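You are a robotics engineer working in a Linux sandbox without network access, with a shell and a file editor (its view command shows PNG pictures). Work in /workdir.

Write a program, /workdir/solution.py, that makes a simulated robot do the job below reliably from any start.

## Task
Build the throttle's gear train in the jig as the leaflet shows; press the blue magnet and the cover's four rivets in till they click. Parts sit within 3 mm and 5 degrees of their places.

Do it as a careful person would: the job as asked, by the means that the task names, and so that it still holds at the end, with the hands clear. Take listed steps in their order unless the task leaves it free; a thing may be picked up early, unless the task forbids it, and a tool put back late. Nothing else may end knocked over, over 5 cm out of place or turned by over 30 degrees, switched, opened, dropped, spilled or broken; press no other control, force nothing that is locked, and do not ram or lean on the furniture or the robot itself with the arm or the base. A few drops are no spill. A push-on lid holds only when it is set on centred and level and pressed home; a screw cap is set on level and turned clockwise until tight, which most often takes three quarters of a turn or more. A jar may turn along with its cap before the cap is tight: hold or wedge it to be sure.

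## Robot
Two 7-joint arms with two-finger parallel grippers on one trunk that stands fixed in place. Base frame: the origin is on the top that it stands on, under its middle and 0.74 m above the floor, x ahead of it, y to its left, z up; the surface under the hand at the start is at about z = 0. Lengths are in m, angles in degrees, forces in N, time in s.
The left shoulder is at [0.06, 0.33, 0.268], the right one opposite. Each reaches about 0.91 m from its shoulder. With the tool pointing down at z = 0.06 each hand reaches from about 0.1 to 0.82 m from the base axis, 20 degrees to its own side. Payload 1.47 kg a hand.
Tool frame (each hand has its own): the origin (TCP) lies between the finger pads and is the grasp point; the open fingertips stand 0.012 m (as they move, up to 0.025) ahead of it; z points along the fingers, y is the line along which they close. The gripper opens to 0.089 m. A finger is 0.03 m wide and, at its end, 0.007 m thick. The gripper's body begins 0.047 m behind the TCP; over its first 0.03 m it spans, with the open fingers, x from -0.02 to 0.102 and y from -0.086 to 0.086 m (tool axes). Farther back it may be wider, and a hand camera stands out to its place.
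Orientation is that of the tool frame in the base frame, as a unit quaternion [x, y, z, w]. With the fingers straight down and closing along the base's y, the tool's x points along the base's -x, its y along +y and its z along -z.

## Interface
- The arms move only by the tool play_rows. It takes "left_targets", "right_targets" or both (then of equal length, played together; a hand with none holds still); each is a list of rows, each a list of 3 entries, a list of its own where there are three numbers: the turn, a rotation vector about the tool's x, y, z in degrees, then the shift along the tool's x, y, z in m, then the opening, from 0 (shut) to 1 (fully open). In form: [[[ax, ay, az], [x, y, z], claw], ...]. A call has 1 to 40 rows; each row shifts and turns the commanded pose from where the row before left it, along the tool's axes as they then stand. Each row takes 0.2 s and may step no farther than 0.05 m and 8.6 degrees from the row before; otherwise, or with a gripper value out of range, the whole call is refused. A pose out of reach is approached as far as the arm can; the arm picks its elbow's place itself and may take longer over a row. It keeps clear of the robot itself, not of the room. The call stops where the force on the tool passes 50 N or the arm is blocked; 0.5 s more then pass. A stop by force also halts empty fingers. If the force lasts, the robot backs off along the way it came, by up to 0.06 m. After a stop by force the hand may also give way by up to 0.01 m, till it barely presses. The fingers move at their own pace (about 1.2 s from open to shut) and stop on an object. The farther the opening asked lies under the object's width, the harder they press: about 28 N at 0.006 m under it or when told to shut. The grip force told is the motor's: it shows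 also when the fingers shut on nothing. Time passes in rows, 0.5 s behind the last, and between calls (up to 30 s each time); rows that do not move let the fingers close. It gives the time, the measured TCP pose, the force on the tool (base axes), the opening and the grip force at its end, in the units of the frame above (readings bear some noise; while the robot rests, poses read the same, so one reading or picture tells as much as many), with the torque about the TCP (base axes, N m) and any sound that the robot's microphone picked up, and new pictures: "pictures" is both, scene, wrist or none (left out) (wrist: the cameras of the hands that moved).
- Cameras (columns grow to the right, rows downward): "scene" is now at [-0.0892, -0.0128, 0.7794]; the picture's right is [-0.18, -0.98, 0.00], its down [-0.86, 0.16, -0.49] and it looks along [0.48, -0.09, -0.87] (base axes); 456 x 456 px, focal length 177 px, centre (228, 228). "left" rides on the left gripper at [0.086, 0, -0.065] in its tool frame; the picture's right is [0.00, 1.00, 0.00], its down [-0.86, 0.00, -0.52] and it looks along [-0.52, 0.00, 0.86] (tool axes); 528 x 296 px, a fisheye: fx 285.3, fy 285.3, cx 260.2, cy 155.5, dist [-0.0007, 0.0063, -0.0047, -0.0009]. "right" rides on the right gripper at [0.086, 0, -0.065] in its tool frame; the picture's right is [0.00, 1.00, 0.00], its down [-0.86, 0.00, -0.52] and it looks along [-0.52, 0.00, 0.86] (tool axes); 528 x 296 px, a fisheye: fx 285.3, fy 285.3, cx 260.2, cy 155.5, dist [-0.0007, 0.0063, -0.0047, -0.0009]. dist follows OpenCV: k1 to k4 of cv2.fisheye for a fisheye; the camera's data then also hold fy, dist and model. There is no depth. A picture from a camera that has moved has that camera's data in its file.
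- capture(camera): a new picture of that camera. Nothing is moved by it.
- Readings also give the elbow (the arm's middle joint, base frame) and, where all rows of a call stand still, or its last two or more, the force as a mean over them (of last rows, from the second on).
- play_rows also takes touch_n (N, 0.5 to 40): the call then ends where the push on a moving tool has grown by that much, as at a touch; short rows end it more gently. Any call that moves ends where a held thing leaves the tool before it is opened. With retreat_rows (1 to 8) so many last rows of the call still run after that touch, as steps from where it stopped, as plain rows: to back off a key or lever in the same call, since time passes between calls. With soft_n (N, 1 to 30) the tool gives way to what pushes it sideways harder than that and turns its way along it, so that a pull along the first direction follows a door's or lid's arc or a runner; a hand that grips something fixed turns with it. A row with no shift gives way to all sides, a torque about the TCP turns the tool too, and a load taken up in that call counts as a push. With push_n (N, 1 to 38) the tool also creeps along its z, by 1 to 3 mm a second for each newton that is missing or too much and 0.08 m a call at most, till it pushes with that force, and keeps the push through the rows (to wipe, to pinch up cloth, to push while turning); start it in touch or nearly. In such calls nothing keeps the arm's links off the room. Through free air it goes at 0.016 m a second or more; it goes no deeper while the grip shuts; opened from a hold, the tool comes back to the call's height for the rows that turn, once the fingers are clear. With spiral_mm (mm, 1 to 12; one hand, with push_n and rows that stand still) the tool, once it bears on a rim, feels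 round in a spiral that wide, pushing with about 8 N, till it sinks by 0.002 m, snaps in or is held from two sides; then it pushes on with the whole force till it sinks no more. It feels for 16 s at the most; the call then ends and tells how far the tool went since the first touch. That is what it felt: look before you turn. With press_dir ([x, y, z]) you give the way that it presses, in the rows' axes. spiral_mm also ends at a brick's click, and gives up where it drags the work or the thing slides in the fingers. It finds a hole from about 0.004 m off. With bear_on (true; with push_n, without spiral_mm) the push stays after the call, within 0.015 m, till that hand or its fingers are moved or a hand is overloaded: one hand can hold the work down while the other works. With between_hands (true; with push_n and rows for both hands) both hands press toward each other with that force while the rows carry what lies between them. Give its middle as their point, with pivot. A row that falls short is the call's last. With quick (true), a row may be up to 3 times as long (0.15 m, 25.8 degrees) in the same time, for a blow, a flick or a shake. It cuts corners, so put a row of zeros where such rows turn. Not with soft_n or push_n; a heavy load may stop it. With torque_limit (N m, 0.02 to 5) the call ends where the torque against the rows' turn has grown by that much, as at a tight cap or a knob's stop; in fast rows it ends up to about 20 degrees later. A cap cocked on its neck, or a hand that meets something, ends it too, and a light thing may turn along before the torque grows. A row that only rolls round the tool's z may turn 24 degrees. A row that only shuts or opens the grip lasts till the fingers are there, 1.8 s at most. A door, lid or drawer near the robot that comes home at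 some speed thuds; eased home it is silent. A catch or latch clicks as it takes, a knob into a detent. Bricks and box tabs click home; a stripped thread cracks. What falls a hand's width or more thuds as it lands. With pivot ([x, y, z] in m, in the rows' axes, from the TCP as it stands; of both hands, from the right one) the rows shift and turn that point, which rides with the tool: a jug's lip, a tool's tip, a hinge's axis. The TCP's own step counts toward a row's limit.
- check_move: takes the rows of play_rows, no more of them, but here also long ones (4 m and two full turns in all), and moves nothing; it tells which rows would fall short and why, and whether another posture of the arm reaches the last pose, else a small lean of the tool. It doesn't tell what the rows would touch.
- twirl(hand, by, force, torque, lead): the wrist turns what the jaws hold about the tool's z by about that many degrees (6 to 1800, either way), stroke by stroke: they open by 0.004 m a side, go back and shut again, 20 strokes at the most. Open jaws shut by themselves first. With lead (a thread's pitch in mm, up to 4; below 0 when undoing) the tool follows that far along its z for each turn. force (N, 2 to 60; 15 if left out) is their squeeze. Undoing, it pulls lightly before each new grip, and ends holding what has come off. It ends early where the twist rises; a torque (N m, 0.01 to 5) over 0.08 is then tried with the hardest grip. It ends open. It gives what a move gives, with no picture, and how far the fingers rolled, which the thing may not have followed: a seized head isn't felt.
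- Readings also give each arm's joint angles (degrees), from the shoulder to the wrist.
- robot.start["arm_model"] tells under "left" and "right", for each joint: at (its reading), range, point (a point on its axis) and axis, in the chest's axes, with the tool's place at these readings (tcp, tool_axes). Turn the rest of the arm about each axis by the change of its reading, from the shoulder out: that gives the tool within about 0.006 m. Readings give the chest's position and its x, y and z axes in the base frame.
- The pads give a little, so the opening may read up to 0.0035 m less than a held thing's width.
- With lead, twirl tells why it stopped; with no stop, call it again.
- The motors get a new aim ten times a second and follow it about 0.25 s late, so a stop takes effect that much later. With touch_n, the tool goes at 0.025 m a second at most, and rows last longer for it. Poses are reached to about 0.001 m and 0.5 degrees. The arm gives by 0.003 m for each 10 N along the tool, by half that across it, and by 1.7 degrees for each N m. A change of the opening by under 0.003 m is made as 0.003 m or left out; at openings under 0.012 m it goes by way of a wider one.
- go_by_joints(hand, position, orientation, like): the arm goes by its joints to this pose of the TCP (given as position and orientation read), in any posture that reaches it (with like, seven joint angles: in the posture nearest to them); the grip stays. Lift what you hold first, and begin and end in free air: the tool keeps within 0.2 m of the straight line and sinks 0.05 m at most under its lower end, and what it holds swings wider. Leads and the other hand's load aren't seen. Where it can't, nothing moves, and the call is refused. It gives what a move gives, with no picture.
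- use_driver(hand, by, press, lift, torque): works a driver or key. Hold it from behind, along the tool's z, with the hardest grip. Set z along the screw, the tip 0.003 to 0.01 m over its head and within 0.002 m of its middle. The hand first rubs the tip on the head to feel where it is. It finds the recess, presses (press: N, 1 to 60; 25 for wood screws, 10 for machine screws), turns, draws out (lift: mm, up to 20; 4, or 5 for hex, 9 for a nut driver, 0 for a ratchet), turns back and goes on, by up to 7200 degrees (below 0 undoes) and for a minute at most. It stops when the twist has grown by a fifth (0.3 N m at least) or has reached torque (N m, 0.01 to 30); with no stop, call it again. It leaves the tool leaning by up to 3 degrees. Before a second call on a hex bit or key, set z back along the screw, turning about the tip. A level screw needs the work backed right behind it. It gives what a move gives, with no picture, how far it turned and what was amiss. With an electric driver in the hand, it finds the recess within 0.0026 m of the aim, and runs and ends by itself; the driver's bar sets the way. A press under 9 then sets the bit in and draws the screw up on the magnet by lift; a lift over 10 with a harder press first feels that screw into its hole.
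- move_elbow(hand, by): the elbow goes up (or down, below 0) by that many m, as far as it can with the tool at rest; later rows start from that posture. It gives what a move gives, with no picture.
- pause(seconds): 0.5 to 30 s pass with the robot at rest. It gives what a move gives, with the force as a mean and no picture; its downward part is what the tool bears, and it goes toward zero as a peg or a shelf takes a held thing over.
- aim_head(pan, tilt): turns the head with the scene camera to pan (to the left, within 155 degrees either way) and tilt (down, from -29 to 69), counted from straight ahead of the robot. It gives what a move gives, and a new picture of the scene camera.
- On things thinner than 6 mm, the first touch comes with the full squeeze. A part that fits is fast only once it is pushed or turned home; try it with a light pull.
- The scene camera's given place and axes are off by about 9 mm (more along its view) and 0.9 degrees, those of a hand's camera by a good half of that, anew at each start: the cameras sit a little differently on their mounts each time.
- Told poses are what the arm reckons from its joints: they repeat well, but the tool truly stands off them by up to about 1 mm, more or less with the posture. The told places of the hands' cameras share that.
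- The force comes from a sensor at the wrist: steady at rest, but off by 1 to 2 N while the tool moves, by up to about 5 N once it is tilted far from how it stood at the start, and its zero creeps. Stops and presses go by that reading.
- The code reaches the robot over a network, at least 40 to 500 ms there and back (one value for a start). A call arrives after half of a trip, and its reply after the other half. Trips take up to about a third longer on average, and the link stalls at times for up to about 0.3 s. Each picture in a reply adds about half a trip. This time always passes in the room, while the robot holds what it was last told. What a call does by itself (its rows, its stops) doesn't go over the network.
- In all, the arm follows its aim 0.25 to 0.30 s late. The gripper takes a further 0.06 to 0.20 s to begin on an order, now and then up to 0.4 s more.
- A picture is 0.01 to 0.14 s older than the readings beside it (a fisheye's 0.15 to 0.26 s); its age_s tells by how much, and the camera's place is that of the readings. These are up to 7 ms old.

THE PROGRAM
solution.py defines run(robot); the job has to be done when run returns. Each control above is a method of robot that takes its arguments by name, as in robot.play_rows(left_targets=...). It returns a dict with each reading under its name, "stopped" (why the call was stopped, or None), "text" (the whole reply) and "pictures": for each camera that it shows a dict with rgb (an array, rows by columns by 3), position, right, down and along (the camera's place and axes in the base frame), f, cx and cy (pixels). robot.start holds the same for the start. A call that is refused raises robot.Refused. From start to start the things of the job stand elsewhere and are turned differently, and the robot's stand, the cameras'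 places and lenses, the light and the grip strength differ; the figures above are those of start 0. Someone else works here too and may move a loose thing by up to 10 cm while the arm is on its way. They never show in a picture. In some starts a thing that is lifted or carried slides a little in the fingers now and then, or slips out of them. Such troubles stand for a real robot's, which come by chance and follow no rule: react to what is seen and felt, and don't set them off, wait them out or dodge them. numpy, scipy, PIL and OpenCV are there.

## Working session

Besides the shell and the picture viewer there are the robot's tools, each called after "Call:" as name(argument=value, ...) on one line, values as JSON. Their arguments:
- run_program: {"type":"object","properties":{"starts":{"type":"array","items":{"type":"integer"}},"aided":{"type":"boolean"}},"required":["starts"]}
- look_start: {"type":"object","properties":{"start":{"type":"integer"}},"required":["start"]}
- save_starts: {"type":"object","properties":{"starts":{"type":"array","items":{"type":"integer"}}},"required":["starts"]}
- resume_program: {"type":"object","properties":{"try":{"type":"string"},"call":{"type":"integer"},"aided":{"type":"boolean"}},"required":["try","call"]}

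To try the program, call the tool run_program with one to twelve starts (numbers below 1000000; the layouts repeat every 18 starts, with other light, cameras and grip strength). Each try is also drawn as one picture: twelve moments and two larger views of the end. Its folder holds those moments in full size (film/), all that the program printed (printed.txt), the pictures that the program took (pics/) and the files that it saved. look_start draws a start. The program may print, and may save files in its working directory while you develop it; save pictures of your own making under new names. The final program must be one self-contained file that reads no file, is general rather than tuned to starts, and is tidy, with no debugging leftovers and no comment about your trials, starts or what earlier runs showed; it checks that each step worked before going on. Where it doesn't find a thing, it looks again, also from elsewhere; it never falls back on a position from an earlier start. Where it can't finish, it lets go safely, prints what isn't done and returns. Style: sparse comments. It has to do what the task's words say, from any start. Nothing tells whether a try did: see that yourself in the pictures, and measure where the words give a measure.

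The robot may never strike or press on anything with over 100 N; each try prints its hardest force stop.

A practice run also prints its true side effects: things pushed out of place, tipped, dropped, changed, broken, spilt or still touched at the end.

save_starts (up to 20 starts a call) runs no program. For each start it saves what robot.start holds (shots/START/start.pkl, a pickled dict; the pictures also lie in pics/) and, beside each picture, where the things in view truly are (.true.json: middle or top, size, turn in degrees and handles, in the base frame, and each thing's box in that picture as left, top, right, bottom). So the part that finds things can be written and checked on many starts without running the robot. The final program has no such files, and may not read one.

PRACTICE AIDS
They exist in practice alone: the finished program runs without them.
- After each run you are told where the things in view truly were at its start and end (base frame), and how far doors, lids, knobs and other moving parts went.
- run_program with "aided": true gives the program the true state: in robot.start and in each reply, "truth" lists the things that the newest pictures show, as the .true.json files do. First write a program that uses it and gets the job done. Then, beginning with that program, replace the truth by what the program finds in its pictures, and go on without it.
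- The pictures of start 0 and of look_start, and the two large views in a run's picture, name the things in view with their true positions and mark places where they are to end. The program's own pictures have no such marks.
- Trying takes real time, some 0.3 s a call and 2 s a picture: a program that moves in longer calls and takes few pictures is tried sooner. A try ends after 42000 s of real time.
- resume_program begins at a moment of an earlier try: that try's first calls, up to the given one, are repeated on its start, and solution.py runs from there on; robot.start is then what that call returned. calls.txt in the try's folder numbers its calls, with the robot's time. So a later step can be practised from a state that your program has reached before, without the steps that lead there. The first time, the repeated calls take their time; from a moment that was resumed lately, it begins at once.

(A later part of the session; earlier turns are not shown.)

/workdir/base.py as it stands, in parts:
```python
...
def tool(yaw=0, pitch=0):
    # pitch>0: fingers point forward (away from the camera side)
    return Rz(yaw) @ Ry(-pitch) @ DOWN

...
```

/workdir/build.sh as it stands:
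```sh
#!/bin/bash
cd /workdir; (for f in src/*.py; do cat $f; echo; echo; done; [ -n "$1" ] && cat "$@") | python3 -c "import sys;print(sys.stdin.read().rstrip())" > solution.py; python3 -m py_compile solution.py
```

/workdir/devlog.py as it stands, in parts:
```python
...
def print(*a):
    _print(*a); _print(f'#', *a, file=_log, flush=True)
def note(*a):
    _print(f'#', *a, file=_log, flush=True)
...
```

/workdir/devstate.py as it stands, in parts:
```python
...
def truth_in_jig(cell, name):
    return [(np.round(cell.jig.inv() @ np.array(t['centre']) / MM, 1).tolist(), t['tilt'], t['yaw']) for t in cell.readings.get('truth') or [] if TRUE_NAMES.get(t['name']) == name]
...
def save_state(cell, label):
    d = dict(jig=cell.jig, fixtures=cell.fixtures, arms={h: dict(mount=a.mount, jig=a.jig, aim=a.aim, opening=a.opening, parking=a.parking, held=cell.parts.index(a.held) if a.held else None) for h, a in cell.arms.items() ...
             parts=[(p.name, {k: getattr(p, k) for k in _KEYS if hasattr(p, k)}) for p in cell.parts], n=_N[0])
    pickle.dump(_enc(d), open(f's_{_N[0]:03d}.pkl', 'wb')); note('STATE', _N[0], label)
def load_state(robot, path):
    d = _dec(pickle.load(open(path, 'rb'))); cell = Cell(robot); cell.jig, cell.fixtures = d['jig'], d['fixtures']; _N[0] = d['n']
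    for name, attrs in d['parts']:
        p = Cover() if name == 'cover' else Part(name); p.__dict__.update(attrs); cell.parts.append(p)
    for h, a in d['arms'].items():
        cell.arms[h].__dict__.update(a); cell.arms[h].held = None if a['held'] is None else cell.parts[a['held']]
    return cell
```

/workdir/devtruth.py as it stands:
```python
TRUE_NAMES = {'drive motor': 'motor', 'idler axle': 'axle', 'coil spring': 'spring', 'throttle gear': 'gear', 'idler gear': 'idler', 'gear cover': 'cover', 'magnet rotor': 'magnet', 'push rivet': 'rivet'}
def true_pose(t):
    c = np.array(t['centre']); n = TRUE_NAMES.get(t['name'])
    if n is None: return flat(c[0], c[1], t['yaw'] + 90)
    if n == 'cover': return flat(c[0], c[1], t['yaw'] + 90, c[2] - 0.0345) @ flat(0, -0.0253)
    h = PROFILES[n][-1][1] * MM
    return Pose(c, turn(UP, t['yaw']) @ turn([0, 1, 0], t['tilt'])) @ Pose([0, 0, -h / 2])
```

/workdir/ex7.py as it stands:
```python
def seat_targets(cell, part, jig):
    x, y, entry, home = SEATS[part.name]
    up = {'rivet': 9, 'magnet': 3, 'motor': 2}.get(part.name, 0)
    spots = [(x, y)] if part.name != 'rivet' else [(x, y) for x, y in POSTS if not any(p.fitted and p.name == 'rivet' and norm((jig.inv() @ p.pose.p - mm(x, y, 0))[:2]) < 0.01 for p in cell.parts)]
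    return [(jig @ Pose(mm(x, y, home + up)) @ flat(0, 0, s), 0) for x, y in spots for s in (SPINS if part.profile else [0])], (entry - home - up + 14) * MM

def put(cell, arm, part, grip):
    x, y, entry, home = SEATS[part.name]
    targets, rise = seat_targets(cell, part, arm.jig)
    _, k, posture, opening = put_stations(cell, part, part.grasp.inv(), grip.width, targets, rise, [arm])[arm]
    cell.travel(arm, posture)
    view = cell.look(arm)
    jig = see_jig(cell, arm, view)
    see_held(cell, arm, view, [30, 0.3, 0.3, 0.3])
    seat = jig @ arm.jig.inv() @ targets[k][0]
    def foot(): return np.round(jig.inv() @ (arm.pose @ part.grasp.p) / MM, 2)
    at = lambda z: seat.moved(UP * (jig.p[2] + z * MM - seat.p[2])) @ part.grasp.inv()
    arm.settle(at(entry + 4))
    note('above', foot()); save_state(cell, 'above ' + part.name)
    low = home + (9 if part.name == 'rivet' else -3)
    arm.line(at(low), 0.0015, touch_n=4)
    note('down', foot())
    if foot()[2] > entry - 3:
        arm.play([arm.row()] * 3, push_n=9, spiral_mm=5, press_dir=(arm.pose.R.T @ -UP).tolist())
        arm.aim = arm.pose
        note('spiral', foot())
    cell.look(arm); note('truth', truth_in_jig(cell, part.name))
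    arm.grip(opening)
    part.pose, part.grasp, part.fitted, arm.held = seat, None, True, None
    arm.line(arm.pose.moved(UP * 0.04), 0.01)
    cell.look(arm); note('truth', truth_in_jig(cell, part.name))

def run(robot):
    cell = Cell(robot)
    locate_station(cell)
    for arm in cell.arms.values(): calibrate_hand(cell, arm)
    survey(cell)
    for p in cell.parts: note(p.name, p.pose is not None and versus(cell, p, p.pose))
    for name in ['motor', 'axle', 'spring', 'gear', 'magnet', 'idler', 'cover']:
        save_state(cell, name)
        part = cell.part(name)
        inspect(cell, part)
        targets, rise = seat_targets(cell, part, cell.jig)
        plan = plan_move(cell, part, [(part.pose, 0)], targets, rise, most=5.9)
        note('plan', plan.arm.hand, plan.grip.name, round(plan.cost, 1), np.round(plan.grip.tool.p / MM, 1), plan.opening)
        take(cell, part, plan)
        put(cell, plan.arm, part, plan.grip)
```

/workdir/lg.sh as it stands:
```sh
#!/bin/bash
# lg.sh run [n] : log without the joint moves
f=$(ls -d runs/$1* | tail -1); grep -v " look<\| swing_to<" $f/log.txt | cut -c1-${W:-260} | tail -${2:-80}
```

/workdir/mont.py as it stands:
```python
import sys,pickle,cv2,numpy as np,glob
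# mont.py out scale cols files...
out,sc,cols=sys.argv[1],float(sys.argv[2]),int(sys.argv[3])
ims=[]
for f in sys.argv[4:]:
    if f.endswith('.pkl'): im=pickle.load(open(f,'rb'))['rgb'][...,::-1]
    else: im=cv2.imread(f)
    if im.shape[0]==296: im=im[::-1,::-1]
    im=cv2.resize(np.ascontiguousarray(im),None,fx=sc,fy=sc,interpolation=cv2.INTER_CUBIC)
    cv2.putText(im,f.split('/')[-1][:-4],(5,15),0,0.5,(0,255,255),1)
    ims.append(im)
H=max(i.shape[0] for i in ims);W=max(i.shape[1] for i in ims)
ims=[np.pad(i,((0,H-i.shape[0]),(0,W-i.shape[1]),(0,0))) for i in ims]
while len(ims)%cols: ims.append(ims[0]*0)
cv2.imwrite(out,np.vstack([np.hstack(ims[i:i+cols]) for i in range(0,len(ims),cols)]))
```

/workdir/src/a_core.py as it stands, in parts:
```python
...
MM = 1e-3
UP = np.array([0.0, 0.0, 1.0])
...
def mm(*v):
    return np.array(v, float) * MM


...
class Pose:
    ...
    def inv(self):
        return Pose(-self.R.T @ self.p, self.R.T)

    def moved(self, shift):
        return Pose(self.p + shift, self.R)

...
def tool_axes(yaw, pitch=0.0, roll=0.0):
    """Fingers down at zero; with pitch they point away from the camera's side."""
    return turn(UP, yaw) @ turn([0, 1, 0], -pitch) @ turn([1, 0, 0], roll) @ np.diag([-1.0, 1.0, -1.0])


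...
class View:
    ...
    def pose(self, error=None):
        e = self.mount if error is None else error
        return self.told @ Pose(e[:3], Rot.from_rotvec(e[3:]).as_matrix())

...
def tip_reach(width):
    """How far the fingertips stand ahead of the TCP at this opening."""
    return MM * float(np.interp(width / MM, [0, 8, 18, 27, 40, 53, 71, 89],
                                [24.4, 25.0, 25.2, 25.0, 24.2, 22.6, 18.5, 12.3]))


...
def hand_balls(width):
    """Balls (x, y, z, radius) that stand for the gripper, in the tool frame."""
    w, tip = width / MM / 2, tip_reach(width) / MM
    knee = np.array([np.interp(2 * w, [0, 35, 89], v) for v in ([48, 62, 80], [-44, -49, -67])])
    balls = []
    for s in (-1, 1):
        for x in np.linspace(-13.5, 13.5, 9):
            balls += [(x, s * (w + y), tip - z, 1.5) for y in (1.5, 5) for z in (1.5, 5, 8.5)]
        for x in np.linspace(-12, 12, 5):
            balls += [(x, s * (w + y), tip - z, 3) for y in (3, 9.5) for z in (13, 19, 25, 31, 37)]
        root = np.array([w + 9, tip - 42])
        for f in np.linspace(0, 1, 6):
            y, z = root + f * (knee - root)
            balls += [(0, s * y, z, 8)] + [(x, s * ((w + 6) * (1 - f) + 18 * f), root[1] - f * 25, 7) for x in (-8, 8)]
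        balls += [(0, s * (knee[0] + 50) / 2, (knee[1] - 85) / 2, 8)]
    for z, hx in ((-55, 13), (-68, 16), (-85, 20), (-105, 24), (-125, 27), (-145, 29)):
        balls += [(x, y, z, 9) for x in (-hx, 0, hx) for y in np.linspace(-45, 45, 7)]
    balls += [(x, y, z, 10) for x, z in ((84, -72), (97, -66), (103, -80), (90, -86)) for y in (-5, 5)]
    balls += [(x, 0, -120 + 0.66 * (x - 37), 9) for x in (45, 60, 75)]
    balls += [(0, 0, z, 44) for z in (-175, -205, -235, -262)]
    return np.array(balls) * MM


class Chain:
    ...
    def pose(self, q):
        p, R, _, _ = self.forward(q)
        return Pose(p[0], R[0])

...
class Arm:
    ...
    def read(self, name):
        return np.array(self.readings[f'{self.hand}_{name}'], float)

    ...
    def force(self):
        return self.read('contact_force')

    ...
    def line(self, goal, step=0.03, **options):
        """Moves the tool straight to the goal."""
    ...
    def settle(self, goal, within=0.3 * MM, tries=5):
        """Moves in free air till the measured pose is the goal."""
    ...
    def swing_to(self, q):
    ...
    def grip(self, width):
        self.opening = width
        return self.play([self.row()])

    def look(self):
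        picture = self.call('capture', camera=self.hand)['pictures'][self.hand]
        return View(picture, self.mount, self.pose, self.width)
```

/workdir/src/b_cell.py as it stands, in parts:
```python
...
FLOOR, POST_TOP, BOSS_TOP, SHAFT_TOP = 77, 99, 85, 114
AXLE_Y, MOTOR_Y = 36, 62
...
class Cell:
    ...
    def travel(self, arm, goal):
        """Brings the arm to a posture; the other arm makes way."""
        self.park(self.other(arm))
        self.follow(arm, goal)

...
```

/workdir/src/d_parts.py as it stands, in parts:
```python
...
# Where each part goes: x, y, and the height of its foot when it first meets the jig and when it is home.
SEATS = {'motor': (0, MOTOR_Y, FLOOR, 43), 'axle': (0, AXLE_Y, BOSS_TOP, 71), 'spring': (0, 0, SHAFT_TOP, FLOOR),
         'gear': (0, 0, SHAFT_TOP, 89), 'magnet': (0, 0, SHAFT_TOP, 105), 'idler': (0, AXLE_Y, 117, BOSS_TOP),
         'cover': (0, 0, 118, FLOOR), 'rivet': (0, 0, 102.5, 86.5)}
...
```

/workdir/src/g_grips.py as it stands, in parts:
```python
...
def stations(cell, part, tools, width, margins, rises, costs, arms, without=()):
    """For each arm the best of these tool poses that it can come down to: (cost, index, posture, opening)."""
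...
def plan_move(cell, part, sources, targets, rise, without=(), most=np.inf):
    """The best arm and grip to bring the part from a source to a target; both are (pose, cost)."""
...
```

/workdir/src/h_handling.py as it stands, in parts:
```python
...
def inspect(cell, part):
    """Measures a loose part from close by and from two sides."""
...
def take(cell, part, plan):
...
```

View /workdir/v/m.png

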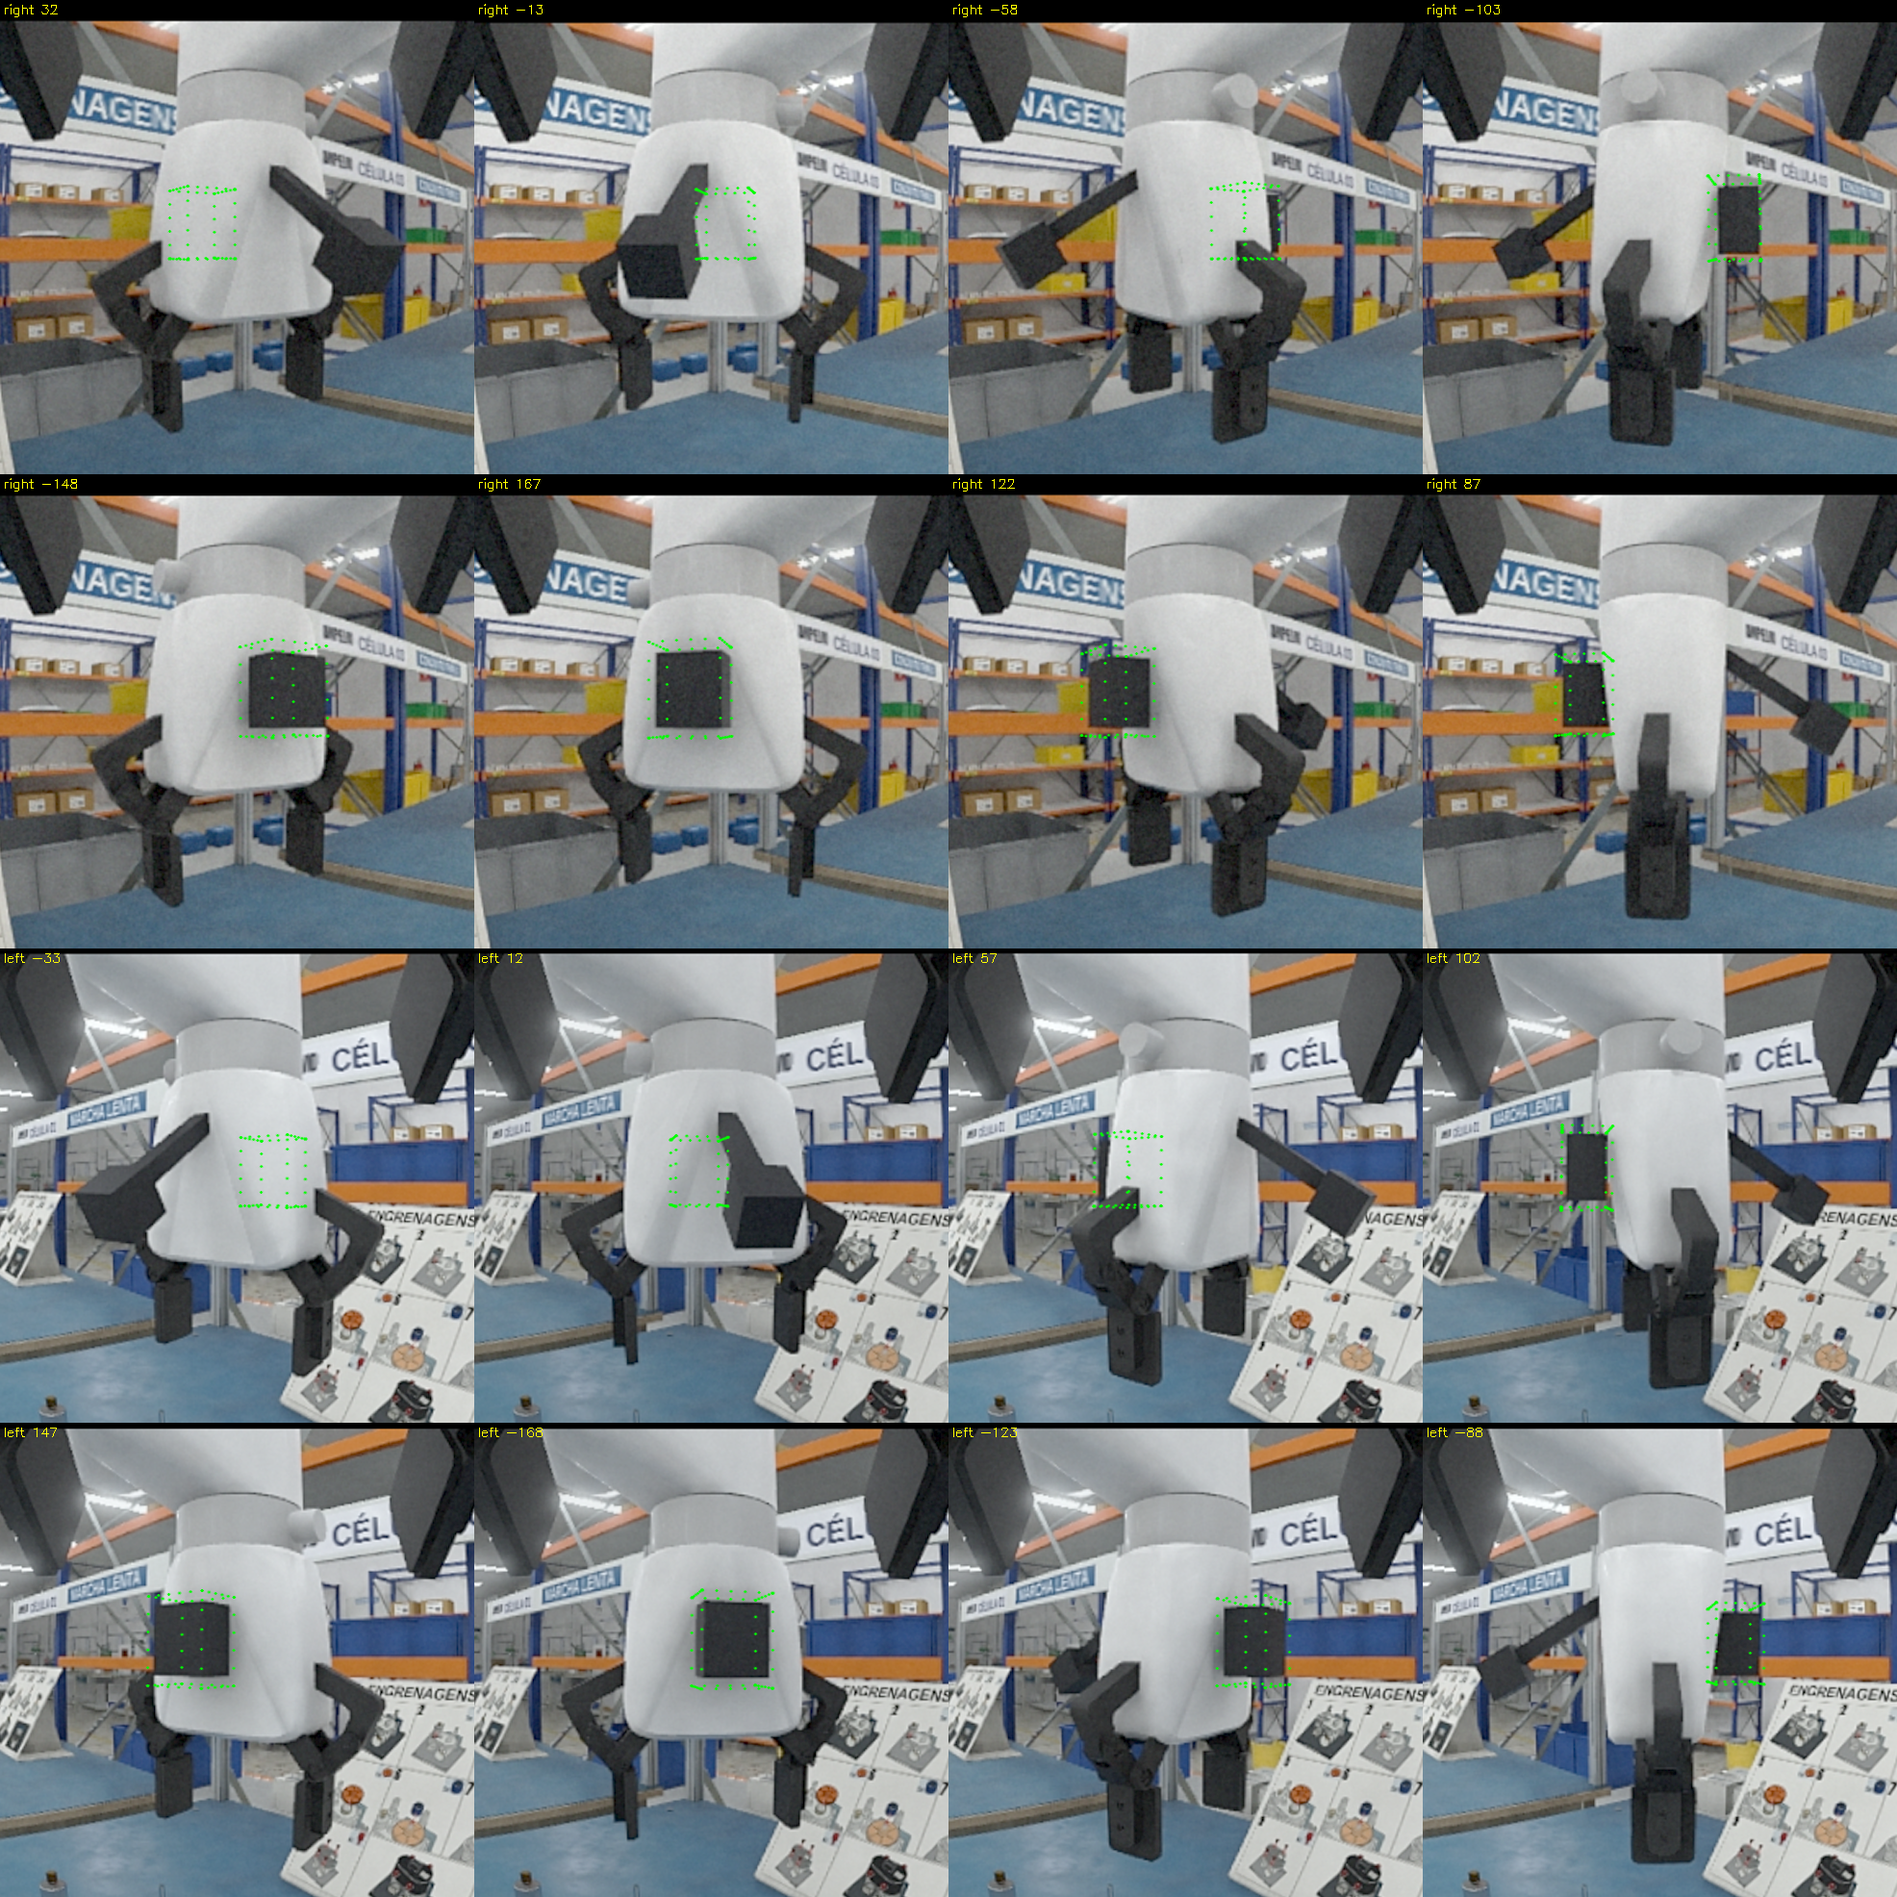

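```bash
cd /workdir && python3 - <<'E'
s=open('src/a_core.py').read()
s=s.replace("""    balls += [(0, 0, z, 44) for z in (-175, -205, -235, -262)]
""","""    balls += [(x, y, -51, 4.5) for x in (-17, 17) for y in np.linspace(-48, 48, 13)]
    balls += [(x, y, z, 5) for x in (-51, -43, -35) for y in (-12.5, -4, 4, 12.5) for z in (-84, -94, -104, -115)]
    balls += [(0, 0, z, 44) for z in (-175, -205, -235, -262)] + [(0, y, -165, 14) for y in (-50, 50)]
""")
open('src/a_core.py','w').write(s)
s=open('src/d_parts.py').read()
s=s.replace("""SEATS = {'motor': (0, MOTOR_Y, FLOOR, 43), 'axle': (0, AXLE_Y, BOSS_TOP, 71), 'spring': (0, 0, SHAFT_TOP, FLOOR),
         'gear': (0, 0, SHAFT_TOP, 89), 'magnet': (0, 0, SHAFT_TOP, 105),""","""SEATS = {'motor': (0, MOTOR_Y, FLOOR, 42), 'axle': (0, AXLE_Y, BOSS_TOP, 72), 'spring': (0, 0, SHAFT_TOP, 78),
         'gear': (0, 0, SHAFT_TOP, 90), 'magnet': (0, 0, SHAFT_TOP, 106),""")
open('src/d_parts.py','w').write(s)
s=open('ex7.py').read()
s=s[:s.index("def run(robot)")]
s=s.replace("if foot()[2] > entry - 3:","if foot()[2] > (home + 2 if part.name != 'rivet' else low + 2):")
s+='''
def press(cell, part):
    top = part.pose @ mm(0, 0, part.height)
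    poses = [Pose(top + UP * (tip_reach(0) + 0.003), tool_axes(yaw)) for yaw in range(0, 360, 15)]
    best = stations(cell, part, poses, 0.0, (0,), (0.02, 0.04), np.zeros(24), cell.arms.values())
    arm = min(best, key=lambda a: best[a][0]); _, k, posture, _ = best[arm]
    arm.grip(0); cell.travel(arm, posture); cell.look(arm); note('truth', truth_in_jig(cell, part.name))
    arm.settle(poses[k].moved(UP * 0.012), MM)
    arm.line(poses[k].moved(-UP * 0.02), 0.0015, touch_n=4)
    tip = lambda: np.round(cell.jig.inv() @ (arm.pose @ (UP * tip_reach(0))) / MM, 1)
    note('tip', tip())
    for i in range(16):
        r = arm.line(arm.aim.moved(-UP * 1.2 * MM)); note('tip', tip(), arm.force)
        if arm.force[2] > 42 or r['stopped']: break
    arm.line(poses[k].moved(UP * 0.04), 0.01)
    cell.look(arm); note('truth', truth_in_jig(cell, part.name))

def run(robot):
    cell = load_state(robot, '/workdir/runs/014_start6/s_143.pkl')
    for name in ['magnet', 'idler', 'cover', 'rivet']:
        save_state(cell, name)
        part = cell.part(name)
        inspect(cell, part)
        targets, rise = seat_targets(cell, part, cell.jig)
        plan = plan_move(cell, part, [(part.pose, 0)], targets, rise, most=5.9)
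        note('plan', plan.arm.hand, plan.grip.name, round(plan.cost, 1), np.round(plan.grip.tool.p / MM, 1), plan.opening)
        take(cell, part, plan)
        put(cell, plan.arm, part, plan.grip)
        if name in ('magnet', 'rivet'): save_state(cell, 'press'); press(cell, part)
'''
open('ex7.py','w').write(s)
E
./build.sh devlog.py devtruth.py devstate.py ex7.py
```

```text
(no output)
```

Call:
resume_program(try="014_start6", call=143, aided=true)

```text
start 6: the program crashed; ended at 431 s after 129 calls; force stops 0; side effects: gear rivet3 is still touched; picture: runs/018_start6/film.png
truly, at the start (base frame, m): drive motor middle [0.304, 0.415, 0.032], turned 172.0 degrees; idler axle middle [0.4, 0.345, 0.029], turned -90.0 degrees; coil spring middle [0.321, 0.266, 0.006], turned -63.0 degrees; throttle gear middle [0.231, 0.226, 0.008], turned 176.0 degrees; idler gear middle [0.184, 0.094, 0.014], turned -130.0 degrees; gear cover middle [0.397, -0.183, 0.035], turned -70.0 degrees; magnet rotor middle [0.35, 0.127, 0.007], turned -92.0 degrees; push rivet middle [0.389, 0.177, 0.007], turned 165.0 degrees; push rivet middle [0.24, -0.348, 0.007], turned -145.0 degrees; push rivet middle [0.246, 0.027, 0.007], turned 30.0 degrees; push rivet middle [0.328, -0.296, 0.007], turned -129.0 degrees; gear train leaflet middle [0.641, 0.115, 0.133], turned -101.0 degrees
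truly, at the end (base frame, m): gear cover middle [0.36, 0.023, 0.113], turned -90.0 degrees; push rivet middle [0.389, 0.177, 0.007], turned 165.0 degrees; push rivet middle [0.24, -0.348, 0.007], turned -145.0 degrees; push rivet middle [0.246, 0.026, 0.052], turned -52.0 degrees; push rivet middle [0.328, -0.296, 0.007], turned -129.0 degrees; gear train leaflet middle [0.641, 0.115, 0.133], turned -101.0 degrees
Traceback (most recent call last):
  File "solution.py", line 420, in swing_to
    reply = self.call('go_by_joints', hand=self.hand, position=goal.p.tolist(),
  File "solution.py", line 1573, in _logged
    try: rep = _call(self, control, **kw)
               ~~~~~^^^^^^^^^^^^^^^^^^^^^
  File "solution.py", line 378, in call
    reply = getattr(self.robot, control)(**arguments)
Refused: it found no way there; nothing moved

During handling of the above exception, another exception occurred:

Traceback (most recent call last):
  File "solution.py", line 1694, in run
    put(cell, plan.arm, part, plan.grip)
    ~~~^^^^^^^^^^^^^^^^^^^^^^^^^^^^^^^^^
  File "solution.py", line 1645, in put
    cell.travel(arm, posture)
    ~~~~~~~~~~~^^^^^^^^^^^^^^
  File "solution.py", line 579, in travel
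    self.follow(arm, goal)
    ~~~~~~~~~~~^^^^^^^^^^^
  File "solution.py", line 592, in follow
    arm.swing_to(stops.pop(0))
    ~~~~~~~~~~~~^^^^^^^^^^^^^^
  File "solution.py", line 423, in swing_to
    raise Trouble(f'a move was refused: {refusal}')
<run_path>.Trouble: a move was refused: it found no way there; nothing moved
```

```bash
cd /workdir && W=330 ./lg.sh 018 190 | grep -v "line<settle\|^# tip" | sed 's/stopped in row \([0-9]*\) ([a-z]* hand): the force on the tool changed.*/TOUCH \1/'; tail -5 runs/018_start6/log.txt
```

```text
# STATE 143 magnet
# inspect magnet 0.94 err [-0.2 -0.1 -0.5] tilt 0/0 yaw -2/-92.0
# plan left (20, 2) 4.7 [-1.1  0.  31.3] 0.0316
154 t244.7 c3 r105 l grip<take<run<<module> 1  p [194.9, 563.0, 348.1] F [0.1, 0.2, 0.1] w 32.0 g 0.0  
# hover magnet 0.95 1.0 [-0.39 -0.92  0.  ] err [-0.6 -1.1 -0.5] tilt 0/0 yaw -2/-92.0
162 t260.7 c3 r114 l line<take<run<<module> 8 {'touch_n': 6} p [349.7, 126.3, 31.1] F [0.0, 0.1, -0.3] w 32.0 g 0.1  
166 t265.5 c3 r117 l grip<take<run<<module> 1  p [350.0, 127.6, 31.2] F [0.2, 0.2, -0.3] w 20.0 g 22.6  
167 t267.2 c3 r119 l line<take<run<<module> 5  p [349.1, 127.6, 76.0] F [0.2, 0.2, -0.8] w 20.0 g 21.9  
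# held magnet 0.97 0.87 [-0.52  0.57  0.25] 0.0
# jig 96 [ 0.24  0.25  0.14 -0.04] 0.34
# held magnet 0.98 0.85 [-0.04  0.09 -0.02] 0.1
# above [-4.000e-02  0.000e+00  1.184e+02]
# STATE 173 above magnet
174 t275.7 c3 r129 l line<put<run<<module> 11 {'touch_n': 4} p [361.6, -2.3, 144.3] F [-0.3, 0.0, -0.1] w 20.0 g 21.6  TOUCH 6
# down [  0.16  -0.29 113.  ]
175 t282.9 c3 r137 l put<run<<module><_run_code 3 {'push_n': 9, 'spiral_mm': 5, 'press_dir': [0.5, 0.0, 0.87]} p [360.4, -2.4, 138.0] F [0.0, 0.1, 1.7] w 20.0 g 22.5  the left tool went since the first touch: [-0.0011, 0.0, -0.006] | stopped in row 3 (left hand): it sank and bears again, or is held from two sides; the commanded 
# spiral [ -0.88  -0.45 106.69]
# truth [([0.2, -0.7, 114.0], 6, -151.0)]
177 t284.4 c3 r139 l grip<put<run<<module> 1  p [360.4, -2.3, 136.8] F [0.4, 0.0, -0.6] w 24.8 g 0.0  
178 t285.9 c3 r140 l line<put<run<<module> 4  p [360.8, -1.6, 176.6] F [0.1, 0.0, -0.7] w 24.8 g 0.1  
# truth [([0.2, -0.7, 114.0], 0, -151.0)]
# STATE 179 press
180 t287.9 c4 r141 l grip<press<run<<module> 1  p [360.6, -1.8, 176.2] F [0.4, -0.2, -0.6] w 0.0 g 22.1  
# truth [([0.2, -0.7, 114.0], 0, -151.0)]
184 t294.4 c4 r146 l line<press<run<<module> 22 {'touch_n': 4} p [360.0, -3.9, 144.5] F [0.4, -0.1, 0.5] w 0.0 g 22.0  TOUCH 14
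185 t295.4 c4 r146 l line<press<run<<module> 1  p [360.0, -3.9, 144.4] F [-0.2, 0.4, 2.5] w 0.0 g 22.4  
186 t296.3 c4 r147 l line<press<run<<module> 1  p [360.0, -4.0, 144.2] F [-0.9, 1.3, 4.4] w 0.0 g 22.2  
187 t297.3 c4 r148 l line<press<run<<module> 1  p [360.0, -4.0, 144.1] F [-1.5, 2.0, 6.3] w 0.0 g 22.0  
188 t298.3 c4 r149 l line<press<run<<module> 1  p [360.0, -4.1, 144.0] F [-2.4, 2.8, 8.3] w 0.0 g 21.9  
189 t299.2 c4 r149 l line<press<run<<module> 1  p [359.8, -4.1, 143.6] F [-3.2, 4.0, 10.4] w 0.0 g 21.7  heard: snap
190 t300.2 c4 r150 l line<press<run<<module> 1  p [359.8, -4.2, 143.5] F [-4.1, 4.9, 12.5] w 0.0 g 21.8  
191 t301.2 c4 r151 l line<press<run<<module> 1  p [359.8, -4.2, 143.5] F [-4.8, 5.6, 14.5] w 0.0 g 21.8  
192 t302.1 c4 r152 l line<press<run<<module> 1  p [359.8, -4.2, 143.4] F [-5.8, 6.6, 16.6] w 0.0 g 22.2  
193 t303.1 c4 r152 l line<press<run<<module> 1  p [359.8, -4.2, 143.4] F [-6.3, 7.3, 18.7] w 0.0 g 22.1  
194 t304.1 c4 r153 l line<press<run<<module> 1  p [359.8, -4.2, 143.4] F [-7.0, 8.2, 20.6] w 0.0 g 21.9  
195 t305.0 c4 r154 l line<press<run<<module> 1  p [359.8, -4.2, 143.3] F [-8.5, 9.6, 24.5] w 0.0 g 22.2  
196 t306.0 c4 r155 l line<press<run<<module> 1  p [359.8, -4.2, 143.3] F [-9.3, 10.7, 26.7] w 0.0 g 22.3  
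197 t306.9 c4 r155 l line<press<run<<module> 1  p [359.8, -4.3, 143.3] F [-9.8, 11.5, 28.6] w 0.0 g 21.6  
198 t307.9 c4 r156 l line<press<run<<module> 1  p [359.8, -4.3, 143.3] F [-10.9, 12.3, 30.6] w 0.0 g 22.1  
199 t308.9 c4 r157 l line<press<run<<module> 1  p [359.8, -4.3, 143.2] F [-11.6, 13.1, 32.7] w 0.0 g 22.2  
200 t309.9 c4 r158 l line<press<run<<module> 1  p [359.8, -4.3, 143.2] F [-12.3, 13.8, 34.8] w 0.0 g 22.2  
201 t312.0 c4 r159 l line<press<run<<module> 7  p [359.9, -3.7, 190.0] F [0.4, 0.1, -0.5] w 0.0 g 22.6  
# truth [([0.2, -0.7, 113.0], 0, -151.0)]
# STATE 202 idler
# inspect idler 0.97 err [-0.3 -0.1 -0.5] tilt 0/0 yaw 0/-130.0
# plan left (14, 0) 1.3 [ 0.   0.  44.4] 0.0264
207 t321.4 c5 r167 l grip<take<run<<module> 1  p [183.9, 80.5, 92.9] F [0.2, -0.3, 0.0] w 26.0 g 0.0  
# hover idler 0.98 1.0 [ 0.02 -0.47  0.  ] err [-0.3 -0.6 -0.5] tilt 0/0 yaw 0/-130.0
211 t326.4 c5 r171 l line<take<run<<module> 8 {'touch_n': 6} p [183.4, 93.1, 44.5] F [0.2, -0.2, 0.0] w 26.0 g 0.1  
212 t328.5 c5 r172 l grip<take<run<<module> 1  p [183.5, 93.1, 44.6] F [0.0, 0.0, -0.4] w 14.0 g 23.4  
213 t330.4 c5 r174 l line<take<run<<module> 5  p [183.6, 92.9, 89.9] F [0.1, 0.1, -0.4] w 14.0 g 23.3  
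# held idler 0.3 0.37 [-4.84  0.2   0.7 ] 0.9
# jig 78 [-0.47  0.83  0.19  0.02] 0.2
# held idler 0.42 0.19 [-0.08  0.1   0.34] 0.5
# above [ -0.17  36.03 121.29]
# STATE 218 above idler
219 t337.0 c6 r182 l line<put<run<<module> 26 {'touch_n': 4} p [361.5, 27.9, 162.3] F [0.2, -0.1, 0.3] w 14.0 g 23.5  TOUCH 6
# down [  0.63  36.13 116.89]
220 t346.4 c6 r193 l put<run<<module><_run_code 3 {'push_n': 9, 'spiral_mm': 5, 'press_dir': [0.02, -0.0, 1.0]} p [359.0, 31.0, 130.0] F [0.3, -0.1, 0.7] w 14.0 g 22.9  the left tool went since the first touch: [-0.0033, 0.0041, -0.0323] | stopped in row 3 (left hand): it sank and bears again, or is held from two sides; the comm
# spiral [-1.5  38.69 84.52]
# truth [([-0.0, 35.3, 100.0], 1, -144.0)]
222 t347.9 c6 r195 l grip<put<run<<module> 1  p [359.2, 30.9, 130.0] F [0.3, -0.2, 0.3] w 19.2 g 0.1  
223 t349.7 c6 r196 l line<put<run<<module> 5  p [359.4, 31.0, 170.2] F [0.0, -0.3, -0.3] w 19.2 g 0.0  
# truth [([-0.0, 35.3, 100.0], 0, -143.0)]
# STATE 224 cover
# inspect cover 0.95 err [ 0.2 -1.  -0.5] tilt 0/0 yaw 19/-70.0
# plan right (19, 0) 0.7 [ 0.  26.  79.2] 0.031
229 t360.9 c7 r205 r grip<take<run<<module> 1  p [194.6, -564.2, 348.3] F [0.1, 0.9, -0.3] w 31.2 g 0.0  
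# hover cover 0.98 0.91 [0.31 0.96 0.  ] err [ 0.5  0.  -0.5] tilt 0/0 yaw 19/-70.0
236 t374.3 c7 r212 r line<take<run<<module> 8 {'touch_n': 6} p [397.3, -182.4, 78.5] F [-0.5, 0.9, -0.1] w 31.2 g 0.1  
237 t375.9 c7 r213 r grip<take<run<<module> 1  p [397.4, -182.4, 79.4] F [-0.4, 0.7, -0.1] w 20.0 g 23.5  
238 t377.6 c7 r215 r line<take<run<<module> 5  p [397.4, -183.0, 123.9] F [-0.1, 0.7, -1.4] w 20.0 g 22.8  
# held cover 0.99 0.72 [-0.16  0.22  0.22] 0.3
# jig 84 [-0.21 -0.05  0.04  0.04] 0.22
# held cover 0.98 0.31 [ 0.15 -0.25  0.07] 0.0
# above [-7.0000e-02 -1.8000e-01  1.2201e+02]
# STATE 244 above cover
245 t391.1 c8 r228 r line<put<run<<module> 33 {'touch_n': 4} p [360.1, 23.4, 157.4] F [-0.1, 0.6, 0.0] w 20.0 g 22.9  TOUCH 32
# down [ 0.74 -0.29 77.85]
# truth [([0.0, 25.3, 113.0], 0, -90.0)]
247 t393.1 c8 r230 r grip<put<run<<module> 1  p [360.1, 23.2, 157.4] F [-0.4, 0.5, -0.5] w 24.4 g 0.1  
248 t394.9 c8 r230 r line<put<run<<module> 5  p [359.3, 23.3, 197.4] F [-0.2, 0.9, -0.7] w 24.4 g 0.0  
# truth [([0.0, 25.3, 113.0], 0, -90.0)]
# STATE 249 rivet
# inspect rivet 0.96 err [ 0.7  0.7 -0. ] tilt 90/90 yaw -151/30.0
# plan left (14, 4) 8.3 [23.3  0.  23.9] 0.026000000000000002
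255 t406.2 c10 r240 l grip<take<run<<module> 1  p [194.8, 563.6, 348.2] F [0.7, -0.1, 0.2] w 26.4 g 0.1  
# hover rivet 0.97 1.0 [ 0.48 -1.05  0.  ] err [ 1.2 -0.4 -0. ] tilt 90/90 yaw -151/30.0
265 t423.3 c11 r250 l line<take<run<<module> 8 {'touch_n': 6} p [237.2, 21.6, 29.8] F [1.1, 0.4, 0.0] w 26.4 g 0.0  
269 t428.1 c11 r253 l grip<take<run<<module> 1  p [237.3, 21.8, 29.8] F [0.7, 0.4, 0.1] w 14.0 g 20.0  
270 t429.9 c11 r254 l line<take<run<<module> 5  p [236.8, 21.4, 74.7] F [1.1, 0.2, -0.1] w 14.0 g 19.1  
# held rivet 0.97 0.77 [0.08 0.09 0.41] 0.1
REFUSED go_by_joints it found no way there; nothing moved [41.16574402598283, 10.969272101242591, 45.146221208748614, 124.74536018840489, -57.31348671352498, 90.48196456133265, 141.21325167339478]
269 t428.1 c11 r253 l grip<take<run<<module> 1  p [237.3, 21.8, 29.8] F [0.7, 0.4, 0.1] w 14.0 g 20.0  
270 t429.9 c11 r254 l line<take<run<<module> 5  p [236.8, 21.4, 74.7] F [1.1, 0.2, -0.1] w 14.0 g 19.1  
271 t429.9 c11 r255 l look<look<take<run   p [236.8, 21.4, 74.7] F [1.1, 0.2, -0.1] w 14.0 g None  taken
# held rivet 0.97 0.77 [0.08 0.09 0.41] 0.1
REFUSED go_by_joints it found no way there; nothing moved [41.16574402598283, 10.969272101242591, 45.146221208748614, 124.74536018840489, -57.31348671352498, 90.48196456133265, 141.21325167339478]
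```

```bash
cd /workdir && grep swing_to runs/018_start6/log.txt | tail -4 | cut -c1-200; cat > ex8.py <<'E'
def run(robot):
    cell = load_state(robot, '/workdir/runs/018_start6/s_249.pkl')
    arm = cell.arms['left']; arm.aim = arm.pose; arm.opening = 0.006
    q = np.array([41.17, 10.97, 45.15, 124.75, -57.31, 90.48, 141.21])
    print(arm.joints, cell.arms['right'].joints)
    def why(qq):
        goal, s = arm.chain.pose(qq), arm.pose
        row = arm.row(np.degrees(Rot.from_matrix(s.R.T @ goal.R).as_rotvec()), (goal.p - s.p) @ s.R)
        print(np.round(qq), goal.p.round(3), robot.check_move(left_targets=[row])['text'][:400])
    why(q)
    q0 = arm.joints
    for f in (0.3, 0.5, 0.7, 0.85, 1):
        try: arm.swing_to(q0 + f * (q - q0)); print('ok', f, arm.joints, arm.pose.p)
        except Trouble as e: print(f, e); why(q0 + f * (q - q0))
E
./build.sh devlog.py devtruth.py devstate.py ex8.py; tail -3 runs/018_start6/calls.txt; python3 mont.py v/m.png 1.2 3 $(ls runs/018_start6/v_*take* runs/018_start6/v_*put* runs/018_start6/v_*press* | sort | head -21)
```

```text
259 t414.5 c11 r245 l swing_to<follow<travel<take   p [194.7, 563.9, 408.9] F [0.3, -0.4, -0.2] w 26.4 g 0.0 J[-57 -37  -2 120  -1  98   1] 
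260 t416.4 c11 r246 l swing_to<follow<travel<take   p [403.6, 343.6, 279.3] F [0.8, -0.1, 0.3] w 26.4 g 0.0 J[-13 -24  21 132 -14  76 -28] 
261 t418.3 c11 r247 l swing_to<follow<travel<take   p [236.5, 22.2, 135.6] F [0.8, 0.1, -0.1] w 26.4 g 0.0 J[ 30 -11  45 145 -27  54 -59] 
262 t419.6 c11 r247 l swing_to<follow<travel<take   p [236.7, 22.3, 74.9] F [0.2, 0.2, -0.4] w 26.4 g 0.0 J[ 27   2  47 146 -42  50 -44] 
269 428.1 s play_rows
270 429.9 s play_rows
271 430.1 s capture
```

Call:
resume_program(try="018_start6", call=271, aided=true)

```text
start 6: the program ran to its end; ended at 438 s after 6 calls; force stops 0; side effects: gear rivet3 is still touched; picture: runs/019_start6/film.png
truly, at the start (base frame, m): drive motor middle [0.304, 0.415, 0.032], turned 172.0 degrees; idler axle middle [0.4, 0.345, 0.029], turned -90.0 degrees; coil spring middle [0.321, 0.266, 0.006], turned -63.0 degrees; throttle gear middle [0.231, 0.226, 0.008], turned 176.0 degrees; idler gear middle [0.184, 0.094, 0.014], turned -130.0 degrees; gear cover middle [0.397, -0.183, 0.035], turned -70.0 degrees; magnet rotor middle [0.35, 0.127, 0.007], turned -92.0 degrees; push rivet middle [0.389, 0.177, 0.007], turned 165.0 degrees; push rivet middle [0.24, -0.348, 0.007], turned -145.0 degrees; push rivet middle [0.246, 0.027, 0.007], turned 30.0 degrees; push rivet middle [0.328, -0.296, 0.007], turned -129.0 degrees; gear train leaflet middle [0.641, 0.115, 0.133], turned -101.0 degrees
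truly, at the end (base frame, m): gear cover middle [0.36, 0.023, 0.113], turned -90.0 degrees; push rivet middle [0.389, 0.177, 0.007], turned 165.0 degrees; push rivet middle [0.24, -0.348, 0.007], turned -145.0 degrees; push rivet middle [0.308, -0.003, 0.192], turned -158.0 degrees; push rivet middle [0.328, -0.296, 0.007], turned -129.0 degrees; gear train leaflet middle [0.641, 0.115, 0.133], turned -101.0 degrees
[ 29.7   1.9  44.7 145.3 -41.6  49.7 -44.1] [-57.7 -40.4  -1.4 131.7  -0.9  88.8   1.1]
[ 41.  11.  45. 125. -57.  90. 141.] [ 0.287 -0.015  0.201] left hand would fall short: row 1 (row 1: joint 7 at its end (1 is at the shoulder); short by 0.02 m and 25.0 degrees; another posture of the arm reaches the last pose)
ok 0.3 [ 32.6   4.6  45.4 139.1 -46.3  62.   11.5] [0.2537 0.0118 0.1049]
ok 0.5 [ 36.1   6.5  44.3 134.9 -49.6  70.4  48.5] [0.2651 0.0051 0.1288]
ok 0.7 [ 39.8   8.1  43.  130.8 -52.5  78.2  85.6] [ 0.2747 -0.0038  0.1555]
ok 0.85 [ 42.5   8.8  41.7 128.1 -54.4  83.4 112.9] [ 0.2817 -0.0089  0.1772]
ok 1 [ 42.2  10.9  44.  124.7 -57.2  90.4 141. ] [ 0.2876 -0.0147  0.2012]
```

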